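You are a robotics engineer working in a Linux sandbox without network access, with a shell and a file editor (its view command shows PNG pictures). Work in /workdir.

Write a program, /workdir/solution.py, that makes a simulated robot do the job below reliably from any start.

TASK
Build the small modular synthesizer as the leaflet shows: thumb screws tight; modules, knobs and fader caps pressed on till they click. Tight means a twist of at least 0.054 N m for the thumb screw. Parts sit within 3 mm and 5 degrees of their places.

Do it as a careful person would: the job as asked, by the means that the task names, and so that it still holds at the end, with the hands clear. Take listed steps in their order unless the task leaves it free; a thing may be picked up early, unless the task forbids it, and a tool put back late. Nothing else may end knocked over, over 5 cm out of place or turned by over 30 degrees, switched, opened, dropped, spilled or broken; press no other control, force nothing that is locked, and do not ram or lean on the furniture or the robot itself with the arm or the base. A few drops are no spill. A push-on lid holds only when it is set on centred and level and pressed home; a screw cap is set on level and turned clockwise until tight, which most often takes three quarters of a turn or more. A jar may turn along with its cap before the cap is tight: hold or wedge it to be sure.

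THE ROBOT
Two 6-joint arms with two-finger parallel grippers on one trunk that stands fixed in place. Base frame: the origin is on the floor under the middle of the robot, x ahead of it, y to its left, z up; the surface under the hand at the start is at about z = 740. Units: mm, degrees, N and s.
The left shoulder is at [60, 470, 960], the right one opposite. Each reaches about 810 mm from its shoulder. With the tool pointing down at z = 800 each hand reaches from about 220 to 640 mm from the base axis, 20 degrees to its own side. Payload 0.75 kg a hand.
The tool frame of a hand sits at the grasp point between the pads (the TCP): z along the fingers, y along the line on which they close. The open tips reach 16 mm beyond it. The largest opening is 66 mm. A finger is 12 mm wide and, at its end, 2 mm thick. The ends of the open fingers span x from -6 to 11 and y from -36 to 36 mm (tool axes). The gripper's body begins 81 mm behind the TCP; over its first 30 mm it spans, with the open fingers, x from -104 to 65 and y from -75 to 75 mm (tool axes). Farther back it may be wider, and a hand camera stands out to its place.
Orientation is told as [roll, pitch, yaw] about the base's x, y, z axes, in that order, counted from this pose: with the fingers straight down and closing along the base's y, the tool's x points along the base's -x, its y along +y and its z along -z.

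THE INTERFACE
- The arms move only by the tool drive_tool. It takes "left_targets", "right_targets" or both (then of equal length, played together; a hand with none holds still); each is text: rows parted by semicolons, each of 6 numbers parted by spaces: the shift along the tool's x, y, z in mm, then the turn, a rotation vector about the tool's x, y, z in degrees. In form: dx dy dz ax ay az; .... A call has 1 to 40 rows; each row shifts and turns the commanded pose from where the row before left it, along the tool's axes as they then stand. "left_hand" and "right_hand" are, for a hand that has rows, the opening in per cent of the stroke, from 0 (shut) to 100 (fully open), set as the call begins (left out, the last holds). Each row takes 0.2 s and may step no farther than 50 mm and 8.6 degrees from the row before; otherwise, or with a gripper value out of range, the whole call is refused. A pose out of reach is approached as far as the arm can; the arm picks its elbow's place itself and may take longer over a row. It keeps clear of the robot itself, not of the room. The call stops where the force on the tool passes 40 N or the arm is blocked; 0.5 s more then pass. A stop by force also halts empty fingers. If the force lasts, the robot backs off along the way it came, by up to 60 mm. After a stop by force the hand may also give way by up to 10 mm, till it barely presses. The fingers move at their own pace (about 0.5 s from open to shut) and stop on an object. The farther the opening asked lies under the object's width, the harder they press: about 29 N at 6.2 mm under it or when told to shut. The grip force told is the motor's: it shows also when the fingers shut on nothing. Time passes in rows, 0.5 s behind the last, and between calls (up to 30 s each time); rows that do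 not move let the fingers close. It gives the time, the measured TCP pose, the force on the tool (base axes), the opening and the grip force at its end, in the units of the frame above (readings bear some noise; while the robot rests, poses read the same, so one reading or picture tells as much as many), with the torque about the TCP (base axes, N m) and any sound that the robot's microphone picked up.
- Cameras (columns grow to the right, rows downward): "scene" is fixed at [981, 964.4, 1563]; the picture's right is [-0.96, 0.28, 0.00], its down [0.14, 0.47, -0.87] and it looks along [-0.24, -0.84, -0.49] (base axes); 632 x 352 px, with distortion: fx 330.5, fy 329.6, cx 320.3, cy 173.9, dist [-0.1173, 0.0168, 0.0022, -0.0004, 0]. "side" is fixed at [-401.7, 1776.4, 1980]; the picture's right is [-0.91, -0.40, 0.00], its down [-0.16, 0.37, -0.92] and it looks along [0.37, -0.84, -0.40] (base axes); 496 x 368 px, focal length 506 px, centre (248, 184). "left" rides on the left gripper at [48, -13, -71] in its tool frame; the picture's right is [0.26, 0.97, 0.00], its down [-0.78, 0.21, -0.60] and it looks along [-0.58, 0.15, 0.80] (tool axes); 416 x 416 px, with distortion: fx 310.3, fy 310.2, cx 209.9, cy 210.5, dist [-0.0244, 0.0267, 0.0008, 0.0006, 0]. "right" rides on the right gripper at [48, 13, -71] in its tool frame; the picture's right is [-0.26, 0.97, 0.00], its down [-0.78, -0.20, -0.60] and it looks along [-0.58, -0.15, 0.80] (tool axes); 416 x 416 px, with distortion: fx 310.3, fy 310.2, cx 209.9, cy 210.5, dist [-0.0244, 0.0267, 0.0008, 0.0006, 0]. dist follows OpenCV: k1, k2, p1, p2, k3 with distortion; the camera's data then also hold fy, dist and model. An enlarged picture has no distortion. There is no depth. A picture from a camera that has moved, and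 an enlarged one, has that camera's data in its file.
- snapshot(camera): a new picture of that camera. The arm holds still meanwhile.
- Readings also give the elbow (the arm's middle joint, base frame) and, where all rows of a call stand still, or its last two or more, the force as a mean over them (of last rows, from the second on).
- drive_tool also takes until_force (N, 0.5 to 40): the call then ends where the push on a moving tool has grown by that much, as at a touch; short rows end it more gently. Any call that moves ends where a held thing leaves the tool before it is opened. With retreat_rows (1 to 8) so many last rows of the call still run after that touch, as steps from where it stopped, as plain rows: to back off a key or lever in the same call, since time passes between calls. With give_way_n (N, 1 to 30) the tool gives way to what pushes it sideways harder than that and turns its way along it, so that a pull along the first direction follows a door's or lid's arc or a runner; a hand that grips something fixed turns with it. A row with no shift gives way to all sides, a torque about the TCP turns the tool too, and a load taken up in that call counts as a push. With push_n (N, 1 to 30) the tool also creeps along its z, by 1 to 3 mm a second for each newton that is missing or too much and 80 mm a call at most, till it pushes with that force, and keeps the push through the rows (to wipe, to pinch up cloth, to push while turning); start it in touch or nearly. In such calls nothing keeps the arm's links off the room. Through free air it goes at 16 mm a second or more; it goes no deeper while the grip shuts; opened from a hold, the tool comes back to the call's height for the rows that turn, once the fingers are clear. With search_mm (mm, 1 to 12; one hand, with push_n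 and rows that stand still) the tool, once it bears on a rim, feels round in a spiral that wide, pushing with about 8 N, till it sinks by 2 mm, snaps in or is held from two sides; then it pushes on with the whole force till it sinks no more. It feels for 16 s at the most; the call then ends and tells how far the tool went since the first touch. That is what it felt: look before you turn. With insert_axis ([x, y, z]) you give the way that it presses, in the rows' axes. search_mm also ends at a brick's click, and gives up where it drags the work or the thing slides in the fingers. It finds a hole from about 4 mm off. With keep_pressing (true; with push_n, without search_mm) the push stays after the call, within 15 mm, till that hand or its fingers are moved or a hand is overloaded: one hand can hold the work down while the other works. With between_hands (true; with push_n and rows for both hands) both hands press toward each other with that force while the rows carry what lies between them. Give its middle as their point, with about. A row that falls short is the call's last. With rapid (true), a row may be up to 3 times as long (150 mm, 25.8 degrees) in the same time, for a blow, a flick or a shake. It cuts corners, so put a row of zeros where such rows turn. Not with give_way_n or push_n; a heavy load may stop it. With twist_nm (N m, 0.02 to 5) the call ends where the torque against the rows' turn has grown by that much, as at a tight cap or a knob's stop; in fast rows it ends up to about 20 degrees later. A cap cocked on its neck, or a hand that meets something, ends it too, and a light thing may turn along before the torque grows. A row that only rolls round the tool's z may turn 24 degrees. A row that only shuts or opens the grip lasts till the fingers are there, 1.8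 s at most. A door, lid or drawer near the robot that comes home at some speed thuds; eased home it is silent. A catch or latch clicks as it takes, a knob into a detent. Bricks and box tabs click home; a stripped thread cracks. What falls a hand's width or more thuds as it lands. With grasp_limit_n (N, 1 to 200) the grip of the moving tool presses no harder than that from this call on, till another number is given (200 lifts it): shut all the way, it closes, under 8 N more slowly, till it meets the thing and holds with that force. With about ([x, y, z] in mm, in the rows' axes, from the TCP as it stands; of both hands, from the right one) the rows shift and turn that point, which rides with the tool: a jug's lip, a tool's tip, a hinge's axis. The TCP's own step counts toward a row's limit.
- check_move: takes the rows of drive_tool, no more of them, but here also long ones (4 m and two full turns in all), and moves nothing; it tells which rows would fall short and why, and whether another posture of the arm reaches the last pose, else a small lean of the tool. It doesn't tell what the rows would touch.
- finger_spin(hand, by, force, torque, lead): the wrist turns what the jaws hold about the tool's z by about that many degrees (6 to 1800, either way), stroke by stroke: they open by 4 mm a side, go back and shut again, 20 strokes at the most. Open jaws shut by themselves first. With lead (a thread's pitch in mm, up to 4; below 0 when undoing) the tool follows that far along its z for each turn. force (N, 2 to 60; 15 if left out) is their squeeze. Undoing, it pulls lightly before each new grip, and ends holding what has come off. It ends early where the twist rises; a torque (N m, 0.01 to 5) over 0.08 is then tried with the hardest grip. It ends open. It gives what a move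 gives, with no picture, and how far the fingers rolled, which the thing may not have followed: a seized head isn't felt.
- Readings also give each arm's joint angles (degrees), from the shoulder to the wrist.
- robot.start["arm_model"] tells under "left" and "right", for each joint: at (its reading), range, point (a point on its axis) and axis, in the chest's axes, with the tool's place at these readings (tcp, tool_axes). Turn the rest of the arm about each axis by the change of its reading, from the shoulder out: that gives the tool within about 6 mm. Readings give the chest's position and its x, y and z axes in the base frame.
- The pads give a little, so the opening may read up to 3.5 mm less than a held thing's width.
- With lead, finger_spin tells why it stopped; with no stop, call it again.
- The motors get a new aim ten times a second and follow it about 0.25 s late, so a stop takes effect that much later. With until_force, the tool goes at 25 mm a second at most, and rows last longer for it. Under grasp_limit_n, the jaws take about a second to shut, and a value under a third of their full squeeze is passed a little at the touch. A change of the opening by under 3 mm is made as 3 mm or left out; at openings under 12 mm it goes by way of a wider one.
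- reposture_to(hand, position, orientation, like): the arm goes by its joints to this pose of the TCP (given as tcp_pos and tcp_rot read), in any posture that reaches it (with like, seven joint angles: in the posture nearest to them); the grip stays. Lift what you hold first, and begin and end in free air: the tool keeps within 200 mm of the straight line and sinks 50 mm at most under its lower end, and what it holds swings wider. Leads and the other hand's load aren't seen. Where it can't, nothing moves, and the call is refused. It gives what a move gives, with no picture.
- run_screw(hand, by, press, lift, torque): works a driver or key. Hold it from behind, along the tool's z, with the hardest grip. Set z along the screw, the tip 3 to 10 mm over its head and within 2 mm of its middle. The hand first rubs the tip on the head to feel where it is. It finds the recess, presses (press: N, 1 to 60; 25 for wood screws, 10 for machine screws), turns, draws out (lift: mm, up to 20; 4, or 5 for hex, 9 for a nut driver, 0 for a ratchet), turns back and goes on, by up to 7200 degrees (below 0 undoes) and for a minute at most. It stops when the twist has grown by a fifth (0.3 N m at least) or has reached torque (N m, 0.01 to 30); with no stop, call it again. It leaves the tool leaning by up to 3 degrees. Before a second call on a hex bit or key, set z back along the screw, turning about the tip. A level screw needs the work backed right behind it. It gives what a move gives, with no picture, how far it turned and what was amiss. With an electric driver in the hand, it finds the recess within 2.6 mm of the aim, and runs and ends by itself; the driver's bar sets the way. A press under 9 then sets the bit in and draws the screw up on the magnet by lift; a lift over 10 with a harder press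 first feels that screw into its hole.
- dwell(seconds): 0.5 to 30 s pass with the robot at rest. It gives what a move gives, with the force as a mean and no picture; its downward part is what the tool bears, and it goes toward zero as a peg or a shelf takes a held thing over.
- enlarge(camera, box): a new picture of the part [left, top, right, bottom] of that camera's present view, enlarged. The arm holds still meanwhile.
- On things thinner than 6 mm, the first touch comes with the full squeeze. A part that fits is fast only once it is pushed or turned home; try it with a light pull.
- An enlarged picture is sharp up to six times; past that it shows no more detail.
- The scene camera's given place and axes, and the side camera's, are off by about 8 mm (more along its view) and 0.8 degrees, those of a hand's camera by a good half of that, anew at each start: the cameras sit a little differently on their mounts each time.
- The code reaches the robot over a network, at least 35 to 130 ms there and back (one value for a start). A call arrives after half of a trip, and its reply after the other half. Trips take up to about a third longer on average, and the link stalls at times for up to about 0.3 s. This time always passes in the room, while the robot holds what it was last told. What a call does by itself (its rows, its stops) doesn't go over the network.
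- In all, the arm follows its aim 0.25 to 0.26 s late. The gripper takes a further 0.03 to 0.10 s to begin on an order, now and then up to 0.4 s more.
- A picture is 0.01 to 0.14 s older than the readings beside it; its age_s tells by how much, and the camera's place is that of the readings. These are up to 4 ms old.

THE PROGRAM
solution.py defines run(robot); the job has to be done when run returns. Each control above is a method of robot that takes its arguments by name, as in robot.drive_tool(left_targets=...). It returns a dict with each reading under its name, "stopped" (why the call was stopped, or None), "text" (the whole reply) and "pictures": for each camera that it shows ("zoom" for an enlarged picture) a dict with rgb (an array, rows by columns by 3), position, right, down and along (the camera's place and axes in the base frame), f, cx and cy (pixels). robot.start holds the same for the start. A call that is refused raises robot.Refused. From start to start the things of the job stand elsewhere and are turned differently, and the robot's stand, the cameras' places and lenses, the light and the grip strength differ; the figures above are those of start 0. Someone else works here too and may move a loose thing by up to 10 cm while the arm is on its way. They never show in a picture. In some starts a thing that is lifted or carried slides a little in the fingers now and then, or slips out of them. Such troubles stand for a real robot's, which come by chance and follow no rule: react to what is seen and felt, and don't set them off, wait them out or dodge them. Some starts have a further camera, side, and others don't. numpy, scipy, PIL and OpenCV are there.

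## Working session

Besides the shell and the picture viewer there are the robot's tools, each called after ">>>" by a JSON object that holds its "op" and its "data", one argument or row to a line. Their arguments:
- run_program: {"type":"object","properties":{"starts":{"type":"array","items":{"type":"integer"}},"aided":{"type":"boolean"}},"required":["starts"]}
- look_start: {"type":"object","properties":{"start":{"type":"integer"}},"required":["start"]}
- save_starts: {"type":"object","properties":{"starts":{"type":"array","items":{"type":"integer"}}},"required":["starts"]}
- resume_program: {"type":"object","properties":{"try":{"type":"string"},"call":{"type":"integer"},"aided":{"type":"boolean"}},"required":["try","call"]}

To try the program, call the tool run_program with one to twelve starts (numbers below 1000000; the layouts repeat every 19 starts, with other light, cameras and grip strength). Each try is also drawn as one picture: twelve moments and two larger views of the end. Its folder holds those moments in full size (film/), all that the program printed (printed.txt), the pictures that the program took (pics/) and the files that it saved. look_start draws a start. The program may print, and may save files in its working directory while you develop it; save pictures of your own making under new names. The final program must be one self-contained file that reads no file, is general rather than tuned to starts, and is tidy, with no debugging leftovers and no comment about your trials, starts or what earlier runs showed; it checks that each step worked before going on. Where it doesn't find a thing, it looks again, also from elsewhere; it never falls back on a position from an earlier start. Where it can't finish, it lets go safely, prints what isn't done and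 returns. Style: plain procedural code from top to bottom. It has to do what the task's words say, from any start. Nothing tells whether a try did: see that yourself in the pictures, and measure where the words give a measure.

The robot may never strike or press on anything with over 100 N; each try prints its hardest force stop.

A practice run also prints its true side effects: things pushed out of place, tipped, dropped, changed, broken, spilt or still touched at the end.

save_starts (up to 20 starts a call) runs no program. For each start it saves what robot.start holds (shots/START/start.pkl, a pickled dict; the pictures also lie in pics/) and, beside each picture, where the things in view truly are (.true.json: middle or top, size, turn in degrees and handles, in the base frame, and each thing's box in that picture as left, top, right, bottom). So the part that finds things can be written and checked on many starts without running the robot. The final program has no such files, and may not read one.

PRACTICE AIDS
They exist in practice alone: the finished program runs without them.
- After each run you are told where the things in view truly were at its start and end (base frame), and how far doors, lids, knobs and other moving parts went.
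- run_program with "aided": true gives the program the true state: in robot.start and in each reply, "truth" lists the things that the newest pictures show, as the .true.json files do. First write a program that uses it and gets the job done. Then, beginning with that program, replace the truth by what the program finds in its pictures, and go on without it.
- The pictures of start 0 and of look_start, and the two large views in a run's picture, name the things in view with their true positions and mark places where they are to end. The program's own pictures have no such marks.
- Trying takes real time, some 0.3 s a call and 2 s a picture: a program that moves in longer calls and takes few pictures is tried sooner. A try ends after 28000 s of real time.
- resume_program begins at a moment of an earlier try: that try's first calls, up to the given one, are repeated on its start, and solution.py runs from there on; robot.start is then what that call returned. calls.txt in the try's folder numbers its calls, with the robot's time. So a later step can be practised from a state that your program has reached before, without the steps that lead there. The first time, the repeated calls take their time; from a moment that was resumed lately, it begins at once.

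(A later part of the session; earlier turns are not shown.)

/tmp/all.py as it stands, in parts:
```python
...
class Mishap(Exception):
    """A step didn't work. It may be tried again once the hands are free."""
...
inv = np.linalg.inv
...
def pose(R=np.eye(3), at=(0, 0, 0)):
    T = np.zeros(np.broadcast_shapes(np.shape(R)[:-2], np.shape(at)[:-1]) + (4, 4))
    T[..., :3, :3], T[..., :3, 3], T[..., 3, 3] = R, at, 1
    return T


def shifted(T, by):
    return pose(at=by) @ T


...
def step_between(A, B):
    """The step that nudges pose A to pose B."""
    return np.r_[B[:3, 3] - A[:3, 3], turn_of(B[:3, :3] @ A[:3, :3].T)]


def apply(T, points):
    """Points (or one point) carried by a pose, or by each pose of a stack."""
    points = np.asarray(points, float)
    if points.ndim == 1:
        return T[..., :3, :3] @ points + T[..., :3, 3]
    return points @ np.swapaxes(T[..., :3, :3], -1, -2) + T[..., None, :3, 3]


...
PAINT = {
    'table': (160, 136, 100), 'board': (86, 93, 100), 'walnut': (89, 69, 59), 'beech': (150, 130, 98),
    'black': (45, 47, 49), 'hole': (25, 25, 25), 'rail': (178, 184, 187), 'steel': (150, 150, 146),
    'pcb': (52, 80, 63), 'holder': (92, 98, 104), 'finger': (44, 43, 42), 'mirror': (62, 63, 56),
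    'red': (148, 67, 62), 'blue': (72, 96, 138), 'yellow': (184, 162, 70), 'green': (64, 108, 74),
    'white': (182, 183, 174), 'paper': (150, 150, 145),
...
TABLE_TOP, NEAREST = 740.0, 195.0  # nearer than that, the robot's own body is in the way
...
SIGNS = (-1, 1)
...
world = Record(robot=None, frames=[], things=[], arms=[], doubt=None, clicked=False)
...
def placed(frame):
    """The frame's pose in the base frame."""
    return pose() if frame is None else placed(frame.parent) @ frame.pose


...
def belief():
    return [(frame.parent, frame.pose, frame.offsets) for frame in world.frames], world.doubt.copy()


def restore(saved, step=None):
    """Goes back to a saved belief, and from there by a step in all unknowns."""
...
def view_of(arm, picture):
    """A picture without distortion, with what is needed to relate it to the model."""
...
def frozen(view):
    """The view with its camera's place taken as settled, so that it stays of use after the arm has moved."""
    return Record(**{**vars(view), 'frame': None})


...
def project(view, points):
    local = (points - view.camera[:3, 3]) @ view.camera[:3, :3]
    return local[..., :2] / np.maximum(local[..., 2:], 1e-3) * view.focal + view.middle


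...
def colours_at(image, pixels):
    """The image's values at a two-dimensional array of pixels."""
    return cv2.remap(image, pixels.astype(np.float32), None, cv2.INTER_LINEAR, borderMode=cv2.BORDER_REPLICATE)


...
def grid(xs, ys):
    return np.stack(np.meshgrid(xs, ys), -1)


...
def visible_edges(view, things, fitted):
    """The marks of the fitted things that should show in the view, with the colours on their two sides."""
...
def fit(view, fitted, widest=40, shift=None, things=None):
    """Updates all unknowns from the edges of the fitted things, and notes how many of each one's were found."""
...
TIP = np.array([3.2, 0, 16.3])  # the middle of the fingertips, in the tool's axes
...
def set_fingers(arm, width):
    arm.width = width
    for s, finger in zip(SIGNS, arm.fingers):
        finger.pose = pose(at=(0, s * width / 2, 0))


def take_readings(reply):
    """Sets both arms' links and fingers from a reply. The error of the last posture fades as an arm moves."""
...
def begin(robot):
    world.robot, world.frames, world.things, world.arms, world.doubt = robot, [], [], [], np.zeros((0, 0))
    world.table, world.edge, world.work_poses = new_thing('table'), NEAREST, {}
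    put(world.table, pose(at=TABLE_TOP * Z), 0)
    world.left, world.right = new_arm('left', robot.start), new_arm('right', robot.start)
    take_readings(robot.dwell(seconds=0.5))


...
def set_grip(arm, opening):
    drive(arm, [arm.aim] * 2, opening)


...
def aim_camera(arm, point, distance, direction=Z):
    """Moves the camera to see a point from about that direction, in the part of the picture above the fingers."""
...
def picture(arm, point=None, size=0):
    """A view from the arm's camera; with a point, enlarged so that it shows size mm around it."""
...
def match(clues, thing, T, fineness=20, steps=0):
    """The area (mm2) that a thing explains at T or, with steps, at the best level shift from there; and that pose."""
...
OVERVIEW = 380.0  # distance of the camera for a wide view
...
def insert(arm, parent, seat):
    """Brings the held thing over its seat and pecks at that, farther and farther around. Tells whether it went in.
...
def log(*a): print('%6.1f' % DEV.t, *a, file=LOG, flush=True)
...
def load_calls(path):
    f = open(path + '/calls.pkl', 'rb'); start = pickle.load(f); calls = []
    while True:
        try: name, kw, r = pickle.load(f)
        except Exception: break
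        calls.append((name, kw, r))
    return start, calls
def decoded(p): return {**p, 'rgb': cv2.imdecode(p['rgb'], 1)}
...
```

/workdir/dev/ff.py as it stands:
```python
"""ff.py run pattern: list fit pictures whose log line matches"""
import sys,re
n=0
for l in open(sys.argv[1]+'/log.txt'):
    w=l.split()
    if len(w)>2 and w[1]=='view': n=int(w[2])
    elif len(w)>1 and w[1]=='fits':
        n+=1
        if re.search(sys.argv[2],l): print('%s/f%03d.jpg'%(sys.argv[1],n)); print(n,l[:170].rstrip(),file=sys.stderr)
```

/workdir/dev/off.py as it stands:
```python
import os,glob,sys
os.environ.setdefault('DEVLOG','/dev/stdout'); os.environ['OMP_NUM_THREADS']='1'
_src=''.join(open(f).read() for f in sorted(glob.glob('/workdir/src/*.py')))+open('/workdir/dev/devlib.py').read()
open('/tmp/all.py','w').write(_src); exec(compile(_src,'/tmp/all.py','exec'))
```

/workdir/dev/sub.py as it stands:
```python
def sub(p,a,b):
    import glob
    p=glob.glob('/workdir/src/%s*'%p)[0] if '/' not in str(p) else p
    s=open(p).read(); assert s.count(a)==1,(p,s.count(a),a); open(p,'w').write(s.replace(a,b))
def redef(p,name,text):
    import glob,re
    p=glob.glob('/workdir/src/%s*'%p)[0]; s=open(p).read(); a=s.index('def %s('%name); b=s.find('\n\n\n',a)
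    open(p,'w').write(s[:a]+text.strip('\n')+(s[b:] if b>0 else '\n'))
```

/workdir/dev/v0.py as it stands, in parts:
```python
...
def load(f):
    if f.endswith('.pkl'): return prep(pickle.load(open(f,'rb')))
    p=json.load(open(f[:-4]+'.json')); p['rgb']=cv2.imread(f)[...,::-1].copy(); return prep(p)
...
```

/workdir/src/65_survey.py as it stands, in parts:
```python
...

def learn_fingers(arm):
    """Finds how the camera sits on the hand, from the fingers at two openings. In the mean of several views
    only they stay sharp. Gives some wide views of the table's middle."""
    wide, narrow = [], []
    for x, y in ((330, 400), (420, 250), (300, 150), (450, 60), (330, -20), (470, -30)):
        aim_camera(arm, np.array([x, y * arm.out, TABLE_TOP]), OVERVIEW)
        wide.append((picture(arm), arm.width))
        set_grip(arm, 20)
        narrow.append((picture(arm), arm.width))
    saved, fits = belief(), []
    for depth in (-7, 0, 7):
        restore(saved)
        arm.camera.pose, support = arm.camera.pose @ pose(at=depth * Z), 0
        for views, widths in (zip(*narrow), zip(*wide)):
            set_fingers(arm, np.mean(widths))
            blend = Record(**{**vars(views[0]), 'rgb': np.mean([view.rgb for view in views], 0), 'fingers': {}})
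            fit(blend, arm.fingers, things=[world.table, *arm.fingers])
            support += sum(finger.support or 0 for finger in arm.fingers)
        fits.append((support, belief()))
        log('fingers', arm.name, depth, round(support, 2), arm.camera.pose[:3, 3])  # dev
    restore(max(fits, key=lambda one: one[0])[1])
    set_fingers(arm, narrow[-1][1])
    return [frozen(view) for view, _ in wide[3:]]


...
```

```bash
cd /workdir; grep -a "fingers" runs/027*/log.txt | awk '{print $1,$4,$6}' | sed 's/runs.027_//; s/.log.txt://' | paste - - - | awk '{print $1,$2,$3,$6,$9}' | paste - - ; cat src/50_motion.py; sed -n 20,48p dev/devlib.py
```

```text
start40 left 4.0 4.0 4.0	start40 right 4.0 4.0 4.0
start42 left 1.64 3.94 1.95	start42 right 1.24 1.11 1.62
start45 left 3.11 3.09 3.07	start45 right 2.88 3.0 3.14
start47 left 3.88 2.73 2.47	start47 right 3.0 4.0 4.0
start48 left 2.64 2.64 1.94	start48 right 4.0 3.79 3.62
start49 left 4.0 4.0 4.0	start49 right 4.0 4.0 4.0
start50 left 4.0 2.4 2.4	start50 right 3.96 3.96 3.96
start51 left 4.0 4.0 4.0	start51 right 4.0 4.0 4.0
start53 left 4.0 4.0 4.0	start53 right 4.0 4.0 4.0
start54 left 4.0 4.0 4.0	start54 right 4.0 4.0 4.0
start56 left 4.0 4.0 1.85	start56 right 0.71 4.0 4.0
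start74 left 0.59 4.0 2.02	start74 right 0.77 0.89 1.35
start74 left 0.68 3.97 1.96	start74 right 0.84 0.87 0.84
# ---------------------------------------------------------------- driving the arms
# arm.aim holds the joint angles of the commanded pose. Friction lets a joint trail its aim: by
# TRAIL[1] when it moves the positive way and by TRAIL[0] the other way.

TRAIL = np.array([[-0.1, -1.0, -0.3, -0.08, -0.12, -0.1], [0.1, 0.3, 0.15, 0.08, 0.08, 0.1]])
STIFFNESS = np.array([0.75, 4.6, 4.0, 1.4, 0.65, 0.2])  # N m for each degree
STROKE = 66.0
TIP = np.array([3.2, 0, 16.3])  # the middle of the fingertips, in the tool's axes


def read_pose(reply, side):
    roll, pitch, yaw = reply[side + '_tcp_rot']
    return pose(about(2, yaw) @ about(1, pitch) @ about(0, roll) @ POINTING_DOWN, reply[side + '_tcp_pos'])


def new_arm(side, start):
    out = 1 if side == 'left' else -1
    arm = Record(name=side, out=out, shoulder=pose(at=(60, 470 * out, 960)), signs=np.array([-out, 1, 1, -out, 1, -out]),
                 holds=None, aim=None)
    picture = arm.lens = start['pictures'][side]
    axes = Rotation.from_matrix(np.c_[picture['right'], picture['down'], picture['along']]).as_matrix()
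    arm.base = new_frame('base', None, arm.shoulder, (5, 4, 3, 0.3, 0.3, 0))
    arm.links = new_frame('links', arm.base, pose(), (0.7, 0.7, 0.7, 2, 2, 3), angles=np.zeros(6))
    arm.links.offsets = np.zeros(6)
    arm.tool = new_frame('tool', arm.links, pose(), 0)
    arm.camera = new_frame('camera', arm.tool, inv(read_pose(start, side)) @ pose(axes, picture['position']), (3, 3, 5, 0.5, 0.5, 0.5))
    arm.fingers = [new_thing(f'finger {s}') for s in SIGNS]
    for finger in arm.fingers:
        put(finger, pose(), 0, arm.tool)
    world.arms.append(arm)
    return arm


def set_fingers(arm, width):
    arm.width = width
    for s, finger in zip(SIGNS, arm.fingers):
        finger.pose = pose(at=(0, s * width / 2, 0))


def take_readings(reply):
    """Sets both arms' links and fingers from a reply. The error of the last posture fades as an arm moves."""
    for arm in world.arms:
        q = np.delete(reply[arm.name + '_joint angles'], 2) * arm.signs
        effect = jacobian(q) / np.repeat([4, 1.2], 3)[:, None]
        miss = step_between(arm.shoulder @ linkage(q)[0], read_pose(reply, arm.name)) / np.repeat([4, 1.2], 3)
        q = q + np.linalg.solve(effect.T @ effect + np.eye(6), effect.T @ miss)
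        kept = np.exp(-norm(q - arm.links.angles) / 25)
        arm.tool.pose = nudged(pose(), kept * step_between(pose(), arm.tool.pose))
        world.doubt[arm.tool.slot] *= kept
        world.doubt[:, arm.tool.slot] *= kept
        loosen(arm.tool, np.sqrt(1 - kept ** 2) * np.repeat([0.4, 0.12], 3))
        arm.links.angles, arm.links.pose = q, linkage(q + arm.links.offsets)[0]
        set_fingers(arm, reply[arm.name + '_gripper_width'])
        arm.force = np.array(reply.get(arm.name + '_mean force', reply[arm.name + '_ft_force']))
        if arm.aim is None:
            arm.aim = q


def begin(robot):
    world.robot, world.frames, world.things, world.arms, world.doubt = robot, [], [], [], np.zeros((0, 0))
    world.table, world.edge, world.work_poses = new_thing('table'), NEAREST, {}
    put(world.table, pose(at=TABLE_TOP * Z), 0)
    world.left, world.right = new_arm('left', robot.start), new_arm('right', robot.start)
    take_readings(robot.dwell(seconds=0.5))


def rows_of(arm, aims):
    path = linkage(np.array([arm.aim, *aims]))[0]
    steps = inv(path[:-1]) @ path[1:]
    return [' '.join(f'{value:.3f}' for value in row) for row in np.c_[steps[:, :3, 3], turn_of(steps)]]


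def drive(arm, aims, opening=None, **options):
    """Commands a row for each set of joint angles, and the opening in mm. A stop that wasn't asked for is a mishap."""
    rows = rows_of(arm, aims)
    if opening is not None:
        options[arm.name + '_hand'] = float(np.clip(100 * opening / STROKE, 0, 100))
    for first in range(0, len(rows), 40):
        reply = world.robot.drive_tool(**{arm.name + '_targets': '; '.join(rows[first:first + 40])}, **options)
        take_readings(reply)
        log_reply(arm, reply, aims[-1], len(rows))  # dev
        world.clicked |= any(sound in str(reply.get('heard')) for sound in ('snap', 'click'))
        if reply['stopped']:
            break
    arm.aim = arm.links.angles if reply['stopped'] else np.array(aims[-1])
    if arm.holds and arm.width < 2:
        raise Mishap(f'the {arm.holds.name} slipped out of the fingers')
    if reply['stopped'] and 'twist_nm' not in options:
        raise Mishap(reply['stopped'])
    return reply


def set_grip(arm, opening):
    drive(arm, [arm.aim] * 2, opening)


def relax(arm):
    """In free air no joint is farther from its aim than friction allows: a greater gap is a drift of the aim."""
    arm.aim = arm.links.angles + np.clip(arm.aim - arm.links.angles, *TRAIL)


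def spaced(corners, stride=42):
    """Joint angles along the lines between corners, close enough together to be rows."""
    rows = []
    for a, b in zip(corners, corners[1:]):
        path = linkage(np.linspace(a, b, 13))[0]
        steps = inv(path[:-1]) @ path[1:]
        count = 12 * max(norm(steps[:, :3, 3], axis=1).max() / stride, norm(turn_of(steps), axis=1).max() / min(8.2, stride / 3))
        rows.extend(np.linspace(a, b, int(count) + 2)[1:])
    return rows


def follow(arm, corners, opening=None, stride=42):
    """Moves through sets of joint angles, aiming past each by as much as the joints will trail."""
    ways = np.diff([arm.links.angles, *corners], axis=0)
    aims = corners + TRAIL.mean(0) + 0.8 * np.ptp(TRAIL, axis=0) * np.clip(ways / 0.2, -1, 1)
    reply = drive(arm, spaced([arm.aim, *aims], stride), opening)
    relax(arm)
    return reply


def bears(arm):
    """Whether the tool is pushed upward by more than the joints' friction can account for."""
    return arm.force[2] > 7.5


def nudge(arm, T, point=TIP):
    """One small step that brings a point of the tool toward where the pose T has it.
    The large joints move in jerks, so each of them is only used where that pays."""
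    q, weights = arm.links.angles, np.array([1, 1, 0.8, 0.7, 0.7, 1])
    miss = step_between(placed(arm.tool) @ pose(at=point), T @ pose(at=point)) * weights
    effect, choices = jacobian(q + arm.links.offsets, point) * weights[:, None], []
    for large in itertools.product((0, 1), repeat=3):
        used = effect * (*large, 1, 1, 1)
        step = np.linalg.solve(used.T @ used + 0.05 * np.eye(6), used.T @ miss)
        choices.append((np.sum((used @ step - miss) ** 2) + np.sum((0.13 * used) ** 2), step))
    step = min(choices, key=lambda choice: choice[0])[1]
    aim = np.where(abs(step) > 0.05, q + step + np.where(step > 0, TRAIL[1], TRAIL[0]), 0.85 * arm.aim + 0.15 * q)
    reply = drive(arm, [*spaced([arm.aim, aim], 12), aim])
    if not bears(arm):
        arm.aim = arm.aim + np.sign(step) * ((arm.links.angles - q) * np.sign(step) > 0.08) * (abs(step) > 0.05)
        relax(arm)
    return reply


def miss_of(arm, T, point=TIP):
    return apply(T, point) - apply(placed(arm.tool), point)


def creep(arm, T, tolerance=0.6, point=TIP, tries=8):
    """Nudges till a point of the tool is where the pose T has it; its height matters less."""
    for _ in range(tries):
        if norm(miss_of(arm, T, point) * [1, 1, 0.4]) < tolerance and norm(step_between(placed(arm.tool), T)[3:]) < 2.2:
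            return
        nudge(arm, T, point)


class Recorder:
    def __init__(s, robot):
        s.robot, s.start, s.Refused, s.f = robot, robot.start, robot.Refused, open('calls.pkl', 'wb'); pickle.dump(robot.start, s.f)
    def __getattr__(s, name):
        def call(**kw):
            r = getattr(s.robot, name)(**kw); DEV.calls += 1
            pics = {k: {**p, 'rgb': cv2.imencode('.png', p['rgb'])[1]} for k, p in (r.get('pictures') or {}).items()}
            pickle.dump((name, kw, {**r, 'pictures': pics}), s.f); s.f.flush()
            if r.get('truth'): DEV.truth = r['truth']
            return r
        return call


NAMES = {'small synthesizer case': 'case', 'walnut cheek': 'cheek', 'oscillator module': 'red module', 'filter module': 'blue module', 'envelope module': 'yellow module',
         'mixer module': 'green module', 'output module': 'white module', 'thumb screw': 'screw', 'red topped knob': 'red knob', 'blue topped knob': 'blue knob',
         'yellow topped knob': 'yellow knob', 'white topped knob': 'white knob', 'green fader cap': 'cap'}
def load_calls(path):
    f = open(path + '/calls.pkl', 'rb'); start = pickle.load(f); calls = []
    while True:
        try: name, kw, r = pickle.load(f)
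        except Exception: break
        calls.append((name, kw, r))
    return start, calls
def decoded(p): return {**p, 'rgb': cv2.imdecode(p['rgb'], 1)}
def true_pose(t):
    kind = NAMES.get(t['name'], {'module holder': 'holder', 'knob board': 'board'}.get(t['name']))
    if kind is None or t['tilt'] > 1: return kind, None
    dz = {'case': -22, 'holder': -17, 'module': 3, 'screw': 6.5, 'board': -10.5}.get(kind.split()[-1], 0)
    return kind, pose(about(2, t['yaw']), np.add(t['centre'], dz * Z))
```

```bash
cd /workdir && cat > dev/fing.py <<'EOF'
exec(open('/workdir/dev/off.py').read())
class Fake:
    def __init__(s,start): s.start=start
    def dwell(s,**k): return s.start
def blends(run):
    """{side: [(blend,width) narrow, wide]} and start"""
    start,calls=load_calls('/workdir/runs/'+run); begin(Fake(start)); got={'left':[], 'right':[]}
    for name,kw,r in calls:
        if name in('snapshot','enlarge'):
            side=kw['camera']
            if len(got[side])<12: a=getattr(world,side); got[side].append((view_of(a,decoded(list(r['pictures'].values())[0])),a.width))
        else: take_readings(r)
        if min(map(len,got.values()))==12: break
    return start,got
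if __name__=='__main__' and len(sys.argv)>1:
    out={}
    for run in sys.argv[1:]:
        start,got=blends(run)
        start={**start,'pictures':{k:{kk:vv for kk,vv in p.items() if kk!='rgb'} for k,p in start['pictures'].items()}}
        for side,vs in got.items():
            for v,_ in vs: v.rgb=v.rgb.astype(np.float16); v.frame=None
            out[run,side]=(start,vs)
    pickle.dump(out,open('/workdir/dev/fingers.pkl','wb'))
EOF
python3 dev/fing.py $(cd runs; ls -d 025* 026* 027*) && cat > /tmp/t1.py <<'EOF'
import sys; sys.argv=sys.argv[:1]
exec(open('/workdir/dev/fing.py').read())
D=pickle.load(open('/workdir/dev/fingers.pkl','rb')); ims=[]
for key in [('027_start74','right'),('027_start42','right'),('027_start45','left'),('027_start48','left')]:
    start,vs=D[key]; begin(Fake(start)); arm=getattr(world,key[1])
    for part in (vs[1::2],vs[0::2]):
        views,widths=zip(*part); set_fingers(arm,np.mean(widths))
        b=Record(**{**vars(views[0]),'rgb':np.mean([v.rgb for v in views],0,dtype=np.float32),'fingers':{},'frame':arm.camera,'camera':placed(arm.camera)})
        e=visible_edges(b,[world.table,*arm.fingers],arm.fingers); im=np.uint8(b.rgb.clip(0,255))[...,::-1].copy()
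        for p in e.pixel: cv2.circle(im,tuple(int(x) for x in p),1,(0,255,0),-1)
        ims.append(im)
cv2.imwrite('/workdir/v/a.jpg',cv2.resize(np.vstack([np.hstack(ims[0::2]),np.hstack(ims[1::2])]),None,fx=.8,fy=.8,interpolation=cv2.INTER_AREA))
EOF
python3 /tmp/t1.py
```

```text
(no output)
```

View /workdir/v/a.jpg

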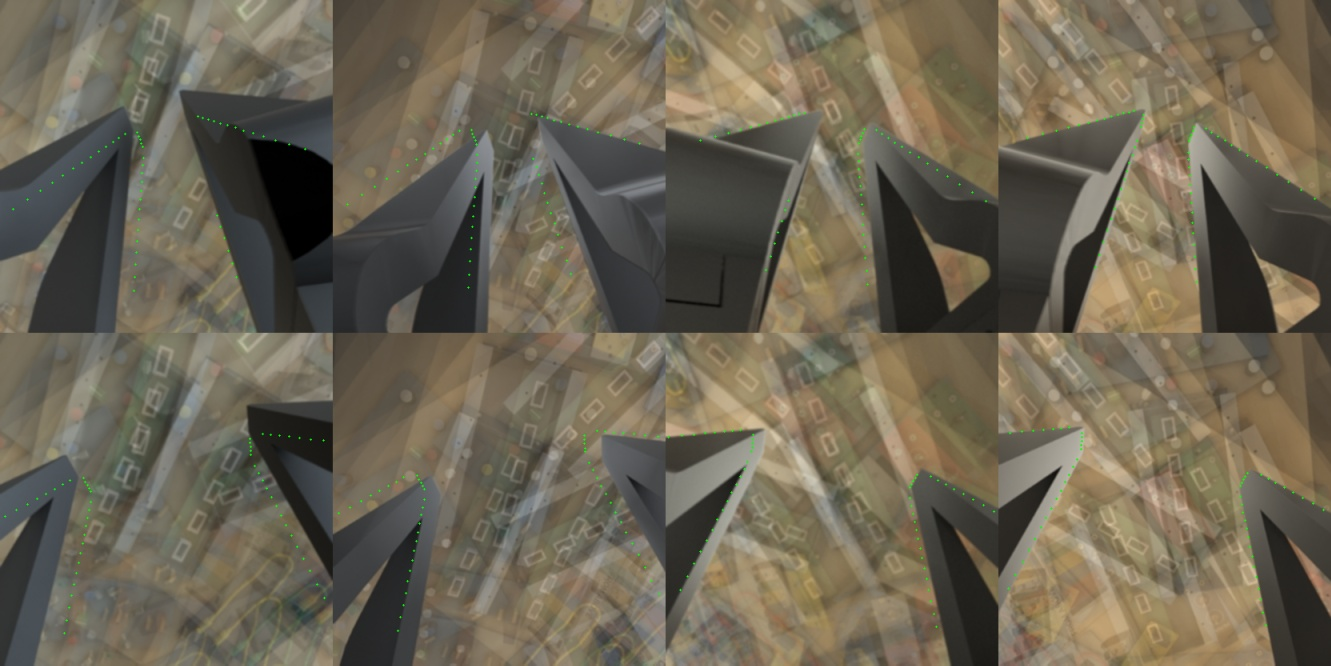

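```bash
cd /workdir; cat > /tmp/t1.py <<'EOF'
import sys; sys.argv=sys.argv[:1]
exec(open('/workdir/dev/fing.py').read())
D=pickle.load(open('/workdir/dev/fingers.pkl','rb')); ims=[]
def silhouette(views):
    rgb=np.mean([v.rgb for v in views],0,dtype=np.float32)
    cast=np.percentile((rgb[...,0]+12)/(rgb[...,2]+12),10)
    warmth=rgb[...,0]+12-cast*(rgb[...,2]+12)
    return np.float32(40+(warmth/np.percentile(warmth,70))[...,None]*np.array(PAINT['table']))
def calib(key,mode,starts):
    start,vs=D[key]; begin(Fake(start)); arm=getattr(world,key[1]); saved=belief(); out=[]
    bl=[]
    for part in (vs[1::2],vs[0::2]):
        views,widths=zip(*part)
        bl.append((np.mean(widths),Record(**{**vars(views[0]),'rgb':silhouette(views) if mode else np.mean([v.rgb for v in views],0,dtype=np.float32),'fingers':{},'frame':arm.camera})))
    if mode and key in [('027_start74','right'),('027_start42','right'),('027_start45','left'),('027_start48','left')]: ims.append(np.uint8(bl[0][1].rgb.clip(0,255))[...,::-1])
    for s in starts:
        restore(saved); arm.camera.pose=arm.camera.pose@pose(at=s); sup=0
        for w,b in bl:
            set_fingers(arm,w); fit(b,arm.fingers,things=[world.table,*arm.fingers]); sup+=sum(f.support or 0 for f in arm.fingers)
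        out.append((round(float(sup),2),arm.camera.pose))
    return out
for key in D:
    a=calib(key,0,[-7*Z,0*Z,7*Z]); b=calib(key,1,[-7*Z,0*Z,7*Z])
    A,B=(max(x,key=lambda o:o[0])[1] for x in (a,b))
    print(key,[x[0] for x in a],[x[0] for x in b],(apply(inv(B),TIP)-apply(inv(A),TIP)).round(2),step_between(A,B)[3:].round(2))
cv2.imwrite('/workdir/v/a.jpg',cv2.resize(np.hstack(ims),None,fx=.7,fy=.7,interpolation=cv2.INTER_AREA))
EOF
python3 /tmp/t1.py
```

```text
('025_start19', 'left') [3.82, 3.86, 3.86] [3.96, 3.96, 3.96] [ 0.09 -0.04  0.24] [0.11 0.1  0.01]
('025_start19', 'right') [3.65, 3.65, 3.73] [3.96, 3.96, 3.96] [ 0.01 -0.04  0.21] [-0.03  0.05 -0.04]
('025_start23', 'left') [4.0, 4.0, 4.0] [3.77, 3.77, 3.7] [-0.02  0.17 -0.28] [-0.03  0.08 -0.  ]
('025_start23', 'right') [1.29, 3.97, 3.97] [4.0, 4.0, 4.0] [-0.01  0.03 -0.11] [-0.02 -0.05 -0.02]
('025_start26', 'left') [4.0, 4.0, 2.06] [3.47, 3.52, 3.51] [-0.02  0.12 -0.31] [0.07 0.09 0.03]
('025_start26', 'right') [4.0, 4.0, 4.0] [3.96, 3.96, 3.96] [-0.03  0.15 -0.32] [-0.03  0.06  0.02]
('026_start28', 'left') [4.0, 4.0, 4.0] [3.78, 3.78, 3.81] [-0.04  0.12 -0.28] [-0.05  0.02  0.04]
('026_start28', 'right') [4.0, 4.0, 4.0] [3.96, 3.96, 3.96] [0.04 0.02 0.  ] [0.07 0.04 0.03]
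('026_start34', 'left') [0.69, 0.93, 4.0] [0.8, 0.84, 3.73] [-0.01  0.11 -0.22] [-0.04  0.01  0.01]
('026_start34', 'right') [4.0, 4.0, 4.0] [3.96, 3.96, 3.96] [0.   0.03 0.02] [-0.02  0.03 -0.08]
('026_start55', 'left') [4.0, 4.0, 4.0] [3.78, 3.81, 3.85] [-0.04  0.05 -0.25] [-0.02 -0.09  0.06]
('026_start55', 'right') [1.3, 3.0, 4.0] [2.8, 2.8, 3.8] [-0.06  0.09 -0.11] [-0.14  0.08 -0.02]
('027_start40', 'left') [4.0, 4.0, 4.0] [3.93, 3.74, 3.81] [-0.03  0.07 -0.16] [-0.02  0.03  0.01]
('027_start40', 'right') [4.0, 4.0, 4.0] [3.88, 3.88, 3.88] [-0.01  0.06  0.03] [-0.03  0.08 -0.05]
('027_start42', 'left') [1.64, 3.94, 1.95] [3.81, 3.81, 3.81] [-0.09 -0.1   0.33] [ 0.02 -0.01  0.1 ]
('027_start42', 'right') [1.21, 1.11, 1.62] [4.0, 4.0, 4.0] [ 2.49 -4.17 18.64] [-0.21 -0.02 -0.44]
('027_start45', 'left') [3.04, 3.09, 3.07] [4.0, 3.92, 3.92] [ 0.17 -0.4   1.43] [0.09 0.06 0.12]
('027_start45', 'right') [2.88, 3.0, 3.18] [3.96, 3.96, 3.96] [ 0.08 -0.2   0.38] [ 0.01  0.03 -0.08]
('027_start47', 'left') [3.88, 2.77, 2.47] [3.64, 2.68, 2.21] [-0.04  0.12 -0.37] [-0.22 -0.03 -0.08]
('027_start47', 'right') [3.0, 4.0, 4.0] [4.0, 4.0, 4.0] [ 0.01  0.06 -0.18] [-0.03 -0.03 -0.03]
('027_start48', 'left') [2.64, 2.64, 1.94] [4.0, 4.0, 4.0] [ 0.78 -0.71  2.71] [ 0.15 -0.02 -0.35]
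('027_start48', 'right') [4.0, 3.79, 3.62] [4.0, 4.0, 3.95] [-0.02 -0.09  0.52] [-0.22  0.07 -0.21]
('027_start49', 'left') [4.0, 4.0, 4.0] [3.71, 3.71, 3.56] [ 0.06  0.06 -0.08] [ 0.05  0.06 -0.  ]
('027_start49', 'right') [4.0, 4.0, 4.0] [3.9, 3.94, 3.94] [-0.02  0.15 -0.31] [-0.08  0.04 -0.03]
('027_start50', 'left') [4.0, 2.4, 2.4] [3.79, 3.79, 3.82] [ 0.04  0.13 -0.5 ] [-0.07 -0.05 -0.06]
('027_start50', 'right') [3.96, 3.96, 3.96] [3.9, 3.9, 3.9] [ 0.02  0.1  -0.3 ] [-0.01  0.01 -0.01]
('027_start51', 'left') [4.0, 4.0, 4.0] [3.97, 3.97, 3.97] [ 0.01  0.07 -0.17] [-0.04 -0.01 -0.02]
('027_start51', 'right') [4.0, 4.0, 4.0] [3.96, 3.96, 3.96] [-0.02  0.08 -0.15] [0.05 0.05 0.03]
('027_start53', 'left') [4.0, 4.0, 4.0] [3.93, 3.93, 3.93] [-0.05  0.11 -0.3 ] [-0.04 -0.01  0.09]
('027_start53', 'right') [4.0, 4.0, 4.0] [3.59, 3.59, 2.1] [ 0.05  0.08 -0.27] [ 0.03  0.02 -0.06]
('027_start54', 'left') [4.0, 4.0, 4.0] [3.97, 3.97, 3.97] [ 0.01 -0.02 -0.01] [ 0.01 -0.05  0.01]
('027_start54', 'right') [4.0, 4.0, 4.0] [4.0, 4.0, 4.0] [-0.04  0.01  0.08] [-0.04  0.03  0.01]
('027_start56', 'left') [4.0, 4.0, 1.85] [3.83, 3.83, 3.83] [-0.01 -0.01 -0.19] [-0.08 -0.22  0.05]
('027_start56', 'right') [0.71, 4.0, 4.0] [3.94, 3.94, 3.94] [ 0.03  0.05 -0.16] [ 0.1  -0.03 -0.01]
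('027_start74', 'left') [1.34, 4.0, 2.02] [0.92, 1.15, 1.89] [  2.46   5.25 -19.67] [-0.23 -0.25 -0.76]
('027_start74', 'right') [0.8, 0.95, 0.85] [0.82, 1.04, 1.19] [-2.35 -4.24 -9.28] [ 0.26 -0.45 -0.21]
```

View /workdir/v/a.jpg

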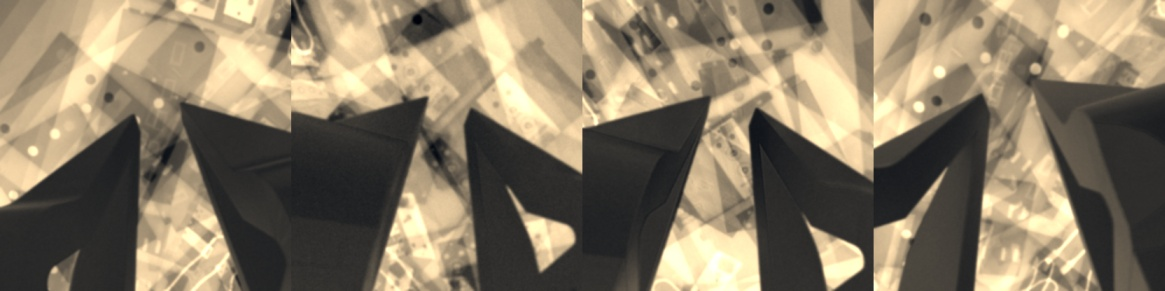

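```bash
cd /workdir && cat > /tmp/e.py <<'EOF'
exec(open('dev/sub.py').read())
redef('65','learn_fingers','''def silhouettes(views):
    """A view of the fingers alone, dark on bright: in the mean of several views all else is warmer in colour."""
    red, _, blue = np.moveaxis(np.mean([view.rgb for view in views], 0) + 12, -1, 0)
    warmth = red - blue * np.percentile(red / blue, 10)
    rgb = 40 + warmth[..., None] / np.percentile(warmth, 70) * PAINT['table']
    return Record(**{**vars(views[0]), 'rgb': np.float32(rgb), 'fingers': {}})


def fit_fingers(arm, blends):
    """Fits the camera's place on the hand to views of the fingers at known openings. Tells how well they match."""
    shifts, scores = np.array(list(itertools.product(np.arange(-14, 14.1, 0.9), repeat=3))) @ placed(arm.camera)[:3, :3].T, 0
    for view, width in blends:
        set_fingers(arm, width)
        view.camera = placed(arm.camera)
        edges, light = visible_edges(view, [world.table, *arm.fingers], arm.fingers), view.rgb[..., 0].clip(40, 110)
        beyond, behind = (colours_at(light, project(view, (edges.point + s * edges.across)[:, None] - shifts[:-2])) for s in (1, -1))
        scores = scores + np.mean(beyond - behind, 0)
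    arm.camera.pose, supports = inv(placed(arm.tool)) @ shifted(placed(arm.camera), shifts[scores.argmax()]), []
    for view, width in blends:
        set_fingers(arm, width)
        fit(view, arm.fingers, 8, things=[world.table, *arm.fingers])
        supports += [finger.support or 0 for finger in arm.fingers]
    log('fingers', arm.name, np.round(supports, 2), arm.camera.pose[:3, 3])  # dev
    return np.mean(supports)


def learn_fingers(arm):
    """Finds how the camera sits on the hand, from the fingers at two openings. Gives some wide views of the table's middle."""
    wide, narrow = [], []
    for x, y in ((330, 400), (420, 250), (300, 150), (450, 60), (330, -20), (470, -30)):
        aim_camera(arm, np.array([x, y * arm.out, TABLE_TOP]), OVERVIEW)
        wide.append((picture(arm), arm.width))
        set_grip(arm, 20)
        narrow.append((picture(arm), arm.width))
    if fit_fingers(arm, [(silhouettes(views), np.mean(widths)) for views, widths in (zip(*wide), zip(*narrow))]) < 0.7:
        raise Mishap('the fingers are not made out')
    return [frozen(view) for view, _ in wide[3:]]
''')
sub('65',"""np.array(list(itertools.product(np.arange(-14, 14.1, 0.9), repeat=3))) @ placed(arm.camera)[:3, :3].T, 0""","""np.array(list(itertools.product(range(-15, 16), repeat=3))) * [0.9, 0.9, 1.4] @ placed(arm.camera)[:3, :3].T, 0""")
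sub('65',"shifts[:-2]","shifts")
EOF
python3 /tmp/e.py; cat > /tmp/t2.py <<'EOF'
import sys; sys.argv=sys.argv[:1]
exec(open('/workdir/dev/fing.py').read())
D=pickle.load(open('/workdir/dev/fingers.pkl','rb'))
for key in D:
    start,vs=D[key]; begin(Fake(start)); arm=getattr(world,key[1]); A=arm.camera.pose
    for v,_ in vs: v.frame=arm.camera; v.rgb=np.float32(v.rgb)
    t=time.time(); print(key[0],end=' '); fit_fingers(arm,[(silhouettes(views), np.mean(widths)) for views, widths in (zip(*vs[0::2]), zip(*vs[1::2]))])
print(time.time()-t)
EOF
python3 /tmp/t2.py 2>&1 | sed 's/  */ /g' | paste - - | cut -c1-200
```

```text
 0.0 fingers left [1. 1. 1. 1.] [ 49.73 -15.5 -75.31]	 0.0 fingers right [1. 0.96 1. 1. ] [ 50.5 13.85 -73. ]
 0.0 fingers left [0.89 1. 0.93 1. ] [ 47.77 -16.29 -71.68]	 0.0 fingers right [0.9 0.96 1. 1. ] [ 47.82 7.62 -73.04]
 0.0 fingers left [0.78 1. 0.8 0.97] [ 49.89 -12.14 -75.23]	 0.0 fingers right [1. 0.96 1. 1. ] [ 48.16 15.38 -74.23]
 0.0 fingers left [0.74 1. 1. 1. ] [ 48.79 -15.96 -68. ]	 0.0 fingers right [1. 0.96 1. 1. ] [ 47.91 14.15 -71.65]
 0.0 fingers left [0.48 1. 0.37 0.07] [ 35.86 -11.71 -62.58]	 0.0 fingers right [1. 0.96 1. 1. ] [ 47.35 14.13 -68.48]
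 0.0 fingers left [0.87 1. 0.9 0.97] [ 43.66 -10.09 -68.68]	 0.0 fingers right [0.96 0.85 1. 0. ] [ 40.16 15.26 -67.45]
 0.0 fingers left [0.96 1. 1. 1. ] [ 49.33 -13.85 -73.56]	 0.0 fingers right [1. 0.92 1. 0.91] [ 42.89 14.52 -69.24]
 0.0 fingers left [0.96 1. 0.94 0.94] [ 53.13 -9.08 -75.97]	 0.0 fingers right [0.43 1. 0.41 0.06] [ 52.53 5.22 -74.16]
 0.0 fingers left [1. 1. 0.92 1. ] [ 48.44 -17.21 -77.6 ]	 0.0 fingers right [1. 1. 1. 1.] [ 46.23 14.38 -69.84]
 0.0 fingers left [0.89 1. 0.69 1. ] [ 48.3 -13.86 -78.84]	 0.0 fingers right [0.39 1. 0.37 0. ] [ 48.31 14.43 -85.35]
 0.0 fingers left [1. 1. 1. 1.] [ 47.66 -13.44 -72.1 ]	 0.0 fingers right [1. 1. 1. 1.] [ 47.47 13.34 -66.81]
 0.0 fingers left [0.79 1. 0.85 1. ] [ 43.77 -13.86 -64.5 ]	 0.0 fingers right [0.97 1. 1. 0.9 ] [ 48.53 6.68 -74.11]
 0.0 fingers left [0.82 1. 0.95 0.94] [ 48.34 -13.53 -80.3 ]	 0.0 fingers right [1. 0.96 1. 0.94] [ 45.66 11.86 -68.61]
 0.0 fingers left [0.29 1. 0.39 0.03] [ 46.83 -6.5 -69.8 ]	 0.0 fingers right [0.96 1. 1. 1. ] [ 44.27 15.17 -68.25]
 0.0 fingers left [0.41 1. 0.56 0. ] [ 41.36 -13.54 -73.08]	 0.0 fingers right [0.45 0.88 0.47 0.28] [ 50.92 10.92 -73.85]
 0.0 fingers left [0.97 1. 1. 1. ] [ 48.56 -16.73 -80.03]	 0.0 fingers right [1. 1. 1. 1.] [ 48.86 14.62 -72.37]
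 0.0 fingers left [0.92 1. 0.91 1. ] [ 56.38 -10.79 -74.6 ]	 0.0 fingers right [1. 1. 1. 0.94] [ 41.87 8.35 -66.83]
 0.0 fingers left [0.41 1. 0.43 0. ] [ 50.56 -7.93 -84.07]	 0.0 fingers right [0.35 0.92 0.45 0.08] [ 40.41 12.34 -75.65]
025_start19 025_start19 025_start23 025_start23 025_start26 025_start26 026_start28 026_start28 026_start34 026_start34 026_start55 026_start55 027_start40 027_start40 027_start42 027_start42 027_star
```

```bash
cd /workdir && cat > /tmp/e.py <<'EOF'
exec(open('dev/sub.py').read())
redef('65','fit_fingers','''def fit_fingers(arm, blends):
    """Fits the camera's place on the hand to views of the fingers at known openings. Tells how well they match."""
    saved, fits = belief(), []
    for depth in range(-18, 19, 2):
        restore(saved)
        shifts, scores, supports = np.insert(grid(*[np.arange(-14, 14.1, 0.5)] * 2).reshape(-1, 2), 2, depth, 1), 0, []
        for view, width in blends:
            set_fingers(arm, width)
            view.camera = placed(arm.camera)
            edges, light = visible_edges(view, [world.table, *arm.fingers], arm.fingers), view.rgb[..., 0].clip(40, 110)
            points = edges.point - (shifts @ view.camera[:3, :3].T)[:, None]
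            scores = scores + sum(s * colours_at(light, project(view, points + 0.6 * s * edges.across)).mean(1) for s in SIGNS)
        arm.camera.pose = arm.camera.pose @ pose(at=shifts[scores.argmax()])
        for view, width in blends:
            set_fingers(arm, width)
            fit(view, arm.fingers, 12, things=[world.table, *arm.fingers])
            supports += [finger.support or 0 for finger in arm.fingers]
        fits.append((np.mean(supports), belief()))
    support, best = max(fits, key=lambda one: one[0])
    restore(best)
    log('fingers', arm.name, ''.join('%d' % (9.9 * one[0]) for one in fits), arm.camera.pose[:3, 3])  # dev
    return support
''')
sub('65',"(zip(*wide), zip(*narrow))]) < 0.7:\n        raise Mishap('the fingers are not made out')\n","(zip(*narrow), zip(*wide))]) < 0.7:\n        raise Mishap('the fingers are not made out')\n    set_fingers(arm, narrow[-1][1])\n")
EOF
python3 /tmp/e.py; sed -i 's/(zip(\*vs\[0::2\]), zip(\*vs\[1::2\]))/(zip(*vs[1::2]), zip(*vs[0::2]))/; s/print(key\[0\],end=. .); //' /tmp/t2.py; python3 /tmp/t2.py 2>&1 | sed 's/  */ /g' | paste - - | cut -c1-200
```

```text
 0.0 fingers left 9999999999499992119 [ 49.76 -15.45 -75.34]	 0.0 fingers right 9999999999999933322 [ 50.53 13.74 -73.03]
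 0.0 fingers left 9999999999429899333 [ 47.77 -16.2 -71.71]	 0.0 fingers right 3339999994499992332 [ 47.84 7.63 -73.2 ]
 0.0 fingers left 8888888833338873113 [ 49.76 -12.05 -74.98]	 0.0 fingers right 3299999399999559544 [ 48.16 15.24 -74.27]
 0.0 fingers left 2999999999931399993 [ 48.84 -15.97 -67.92]	 0.0 fingers right 3999999999999444445 [ 47.94 14.1 -71.67]
 0.0 fingers left 2222122121229999999 [ 35.11 -9.81 -58.26]	 0.0 fingers right 2222299999399999399 [ 47.37 14.21 -68.48]
 0.0 fingers left 2221499999999994444 [ 43.69 -10.12 -68.6 ]	 0.0 fingers right 1222264266662429934 [ 40.16 15.23 -67.44]
 0.0 fingers left 9999999994499999233 [ 49.33 -13.84 -73.55]	 0.0 fingers right 2229999999939999444 [ 42.89 14.39 -69.3 ]
 0.0 fingers left 9999999999999443111 [ 53.12 -9.05 -76.08]	 0.0 fingers right 3399999999399999332 [ 50.88 7.37 -69.47]
 0.0 fingers left 9999999999999944443 [ 48.45 -17.17 -77.64]	 0.0 fingers right 2229999999999993333 [ 46.14 14.27 -69.96]
 0.0 fingers left 9999999934375555111 [ 48.25 -13.83 -78.89]	 0.0 fingers right 7777799999995555442 [ 46.07 15.83 -78.38]
 0.0 fingers left 9999999999999995423 [ 47.66 -13.22 -72.23]	 0.0 fingers right 3233399999999999933 [ 47.51 13.21 -66.87]
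 0.0 fingers left 3323499999998833399 [ 43.8 -13.63 -64.48]	 0.0 fingers right 5499999949999443333 [ 48.51 6.7 -74.08]
 0.0 fingers left 6699994994499333223 [ 48.22 -13.59 -80.21]	 0.0 fingers right 9993999999999999534 [ 45.66 11.8 -68.66]
 0.0 fingers left 3333333299999993444 [ 45.97 -4.87 -66.16]	 0.0 fingers right 3333449999939999539 [ 44.24 15.15 -68.3 ]
 0.0 fingers left 2222599999999932999 [ 40.54 -12.22 -68.27]	 0.0 fingers right 3438888883488444455 [ 49.28 10.52 -71. ]
 0.0 fingers left 9999994999999943333 [ 48.56 -16.74 -80.06]	 0.0 fingers right 3399999939999933332 [ 48.86 14.54 -72.4 ]
 0.0 fingers left 9999999332999941112 [ 56.39 -10.7 -74.55]	 0.0 fingers right 2233334443944439944 [ 41.88 8.35 -66.83]
 0.0 fingers left 3399999999944413323 [ 49.28 -5.98 -79.67]	 0.0 fingers right 2224122133999359911 [ 38.22 13.8 -67.83]
0.8623268604278564	
```

```bash
cd /workdir && cat > /tmp/e.py <<'EOF'
exec(open('dev/sub.py').read())
sub('65',"for depth in range(-18, 19, 2):","for depth in range(-22, 25, 2):")
sub('50',"(3, 3, 5, 0.5, 0.5, 0.5)","(4, 3, 5, 0.5, 0.5, 0.5)")
EOF
python3 /tmp/e.py; python3 dev/ff.py runs/027_start49 screw >/dev/null;  python3 dev/ff.py runs/027_start56 screw >/dev/null; python3 dev/ff.py runs/027_start48 . 2>&1 >/dev/null | tail -22 | cut -c1-150
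```

```text
78  227.3 fits cap s0.93 a1.24 [ 414. -270.  746.] tilt 87 hz 179 hx 159 | s0.69 a0.99 [ 414. -272.  749.] tilt 91 hz -1 hx 89
81  234.3 fits cap s0.98 a1.15 [ 373. -133.  757.] tilt 1 hz 167 hx 90 | s0.71 a0.94 [ 372. -133.  757.] tilt 90 hz -0 hx 90
84  240.4 fits screw s0.81 a0.42 [ 454. -125.  756.] tilt 90 hz -155 hx 118 | s0.89 a0.38 [ 456. -124.  753.] tilt 12 hz 118 hx 1
86  243.0 fits screw s0.80 a0.36 [ 454. -125.  756.] tilt 90 hz -156 hx 115 | s0.82 a0.34 [ 456. -124.  753.] tilt 11 hz 126 hx -0
89  248.7 fits screw s0.84 a0.25 [ 428. -122.  769.] tilt 0 hz 48 hx -0 | s0.35 a0.24 [ 428. -122.  768.] tilt 178 hz -38 hx 178
92  255.1 fits screw s0.90 a0.50 [ 448. -223.  756.] tilt 90 hz 75 hx 165 | s0.71 a0.31 [ 449. -225.  756.] tilt 20 hz 113 hx 2
94  259.5 fits screw s0.87 a0.42 [ 448. -223.  756.] tilt 88 hz 76 hx 160 | s0.66 a0.22 [ 448. -226.  752.] tilt 12 hz -39 hx 4
97  267.1 fits screw s0.90 a0.32 [ 428. -194.  769.] tilt 2 hz -77 hx -0 | s0.37 a0.27 [ 428. -194.  768.] tilt 177 hz 77 hx -180
100  274.6 fits screw s0.88 a0.29 [ 448. -223.  756.] tilt 90 hz 74 hx -19 | s0.47 a0.20 [ 449. -224.  753.] tilt 176 hz 11 hx 180
103  280.8 fits screw s0.20 a-0.48 [ 478. -226.  757.] tilt 98 hz -64 hx 118
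106  286.7 fits screw s0.78 a0.22 [ 456. -124.  753.] tilt 9 hz 111 hx 1 | s0.81 a0.18 [ 454. -125.  755.] tilt 90 hz -156 hx 115
109  292.8 fits screw s0.87 a0.21 [ 457. -124.  753.] tilt 16 hz 97 hx -0 | s0.86 a0.19 [ 454. -125.  755.] tilt 91 hz -156 hx 66
112  299.0 fits white knob s0.20 a-0.31 [ 473. -131.  761.] tilt 94 hz 133 hx -51
115  305.2 fits white knob s0.19 a-0.68 [ 449. -140.  758.] tilt 90 hz -8 hx -12
118  310.9 fits white knob s0.07 a-0.33 [ 474. -147.  759.] tilt 95 hz 91 hx -91
121  317.2 fits white knob s0.13 a-0.54 [ 448. -207.  758.] tilt 89 hz 92 hx 91
124  322.8 fits white knob s0.76 a0.68 [313. -44. 748.] tilt 1 hz 32 hx -1
127  328.9 fits screw s0.97 a0.29 [ 448. -223.  756.] tilt 89 hz 75 hx 69 | s0.90 a0.13 [ 450. -222.  753.] tilt 23 hz -152 hx -2
130  334.5 fits screw s0.86 a0.20 [ 454. -125.  756.] tilt 90 hz -156 hx 107 | s0.96 a0.17 [ 456. -124.  753.] tilt 10 hz 107 hx 0
133  340.2 fits screw s0.76 a0.19 [ 454. -125.  756.] tilt 90 hz -156 hx 177 | s0.87 a0.17 [ 456. -125.  755.] tilt 14 hz 86 hx -1
136  346.3 fits screw s0.97 a0.27 [ 448. -223.  756.] tilt 89 hz 77 hx 95 | s0.59 a0.18 [ 450. -223.  751.] tilt 173 hz 6 hx -177
139  352.1 fits screw s0.85 a0.30 [428. -86. 769.] tilt 1 hz -133 hx 0 | s0.34 a0.28 [428. -86. 768.] tilt 178 hz -11 hx -17976  225.0 fits screw s0.86 a0.55 [ 410. -153.  756.] tilt 88 hz 116 hx 147 | s0.76 a0.35 [ 411. -154.  756.] tilt 11 hz 99 hx -2
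78  227.8 fits screw s0.84 a0.49 [ 410. -153.  756.] tilt 88 hz 116 hx 129 | s0.79 a0.25 [ 411. -155.  754.] tilt 8 hz 32 hx 11
81  235.0 fits screw s0.50 a0.46 [ 414. -124.  754.] tilt 172 hz -32 hx -179 | s0.69 a0.31 [ 413. -125.  756.] tilt 2 hz -164 hx -0
84  242.1 fits screw s0.87 a0.20 [ 384. -126.  769.] tilt 3 hz -77 hx -3 | s0.38 a0.32 [ 384. -126.  768.] tilt 177 hz 138 hx 179
87  249.1 fits screw s0.75 a0.44 [ 356. -247.  755.] tilt 90 hz -68 hx -147 | s0.47 a0.31 [ 353. -246.  754.] tilt 176 hz 139 hx 180
89  253.8 fits screw s0.69 a0.35 [ 356. -247.  755.] tilt 90 hz -68 hx -138 | s0.42 a0.26 [ 353. -246.  754.] tilt 176 hz 129 hx 180
92  260.0 fits screw s0.83 a0.20 [ 384. -271.  769.] tilt 2 hz 3 hx -3 | s0.31 a0.33 [ 385. -270.  768.] tilt 177 hz 80 hx 179
73  220.9 fits screw s0.79 a0.57 [ 466. -116.  755.] tilt 90 hz 48 hx 149 | s0.78 a0.39 [ 466. -117.  754.] tilt 25 hz 117 hx 2
75  225.4 fits screw s0.75 a0.52 [ 466. -116.  755.] tilt 90 hz 47 hx 118 | s0.50 a0.43 [ 466. -117.  754.] tilt 176 hz 105 hx -180
78  232.9 fits screw s0.87 a0.28 [ 432. -129.  769.] tilt 2 hz -103 hx 0 | s0.41 a0.35 [ 431. -128.  767.] tilt 173 hz 87 hx 180
81  240.7 fits screw s0.86 a0.28 [ 432. -201.  769.] tilt 1 hz -72 hx 0 | s0.37 a0.29 [ 432. -200.  767.] tilt 173 hz 79 hx 179
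84  247.8 fits screw s0.90 a0.37 [ 432. -236.  769.] tilt 10 hz -115 hx -7 | s0.48 a0.42 [ 432. -238.  768.] tilt 171 hz -81 hx 176
87  257.1 fits screw s0.30 a0.33 [ 332. -315.  747.] tilt 175 hz 155 hx -179 | s0.25 a0.33 [ 331. -316.  751.] tilt 86 hz 95 hx 84
90  265.1 fits screw s0.88 a0.31 [ 433. -273.  769.] tilt 5 hz -158 hx 1 | s0.45 a0.41 [ 433. -273.  768.] tilt 174 hz 4 hx -177
```

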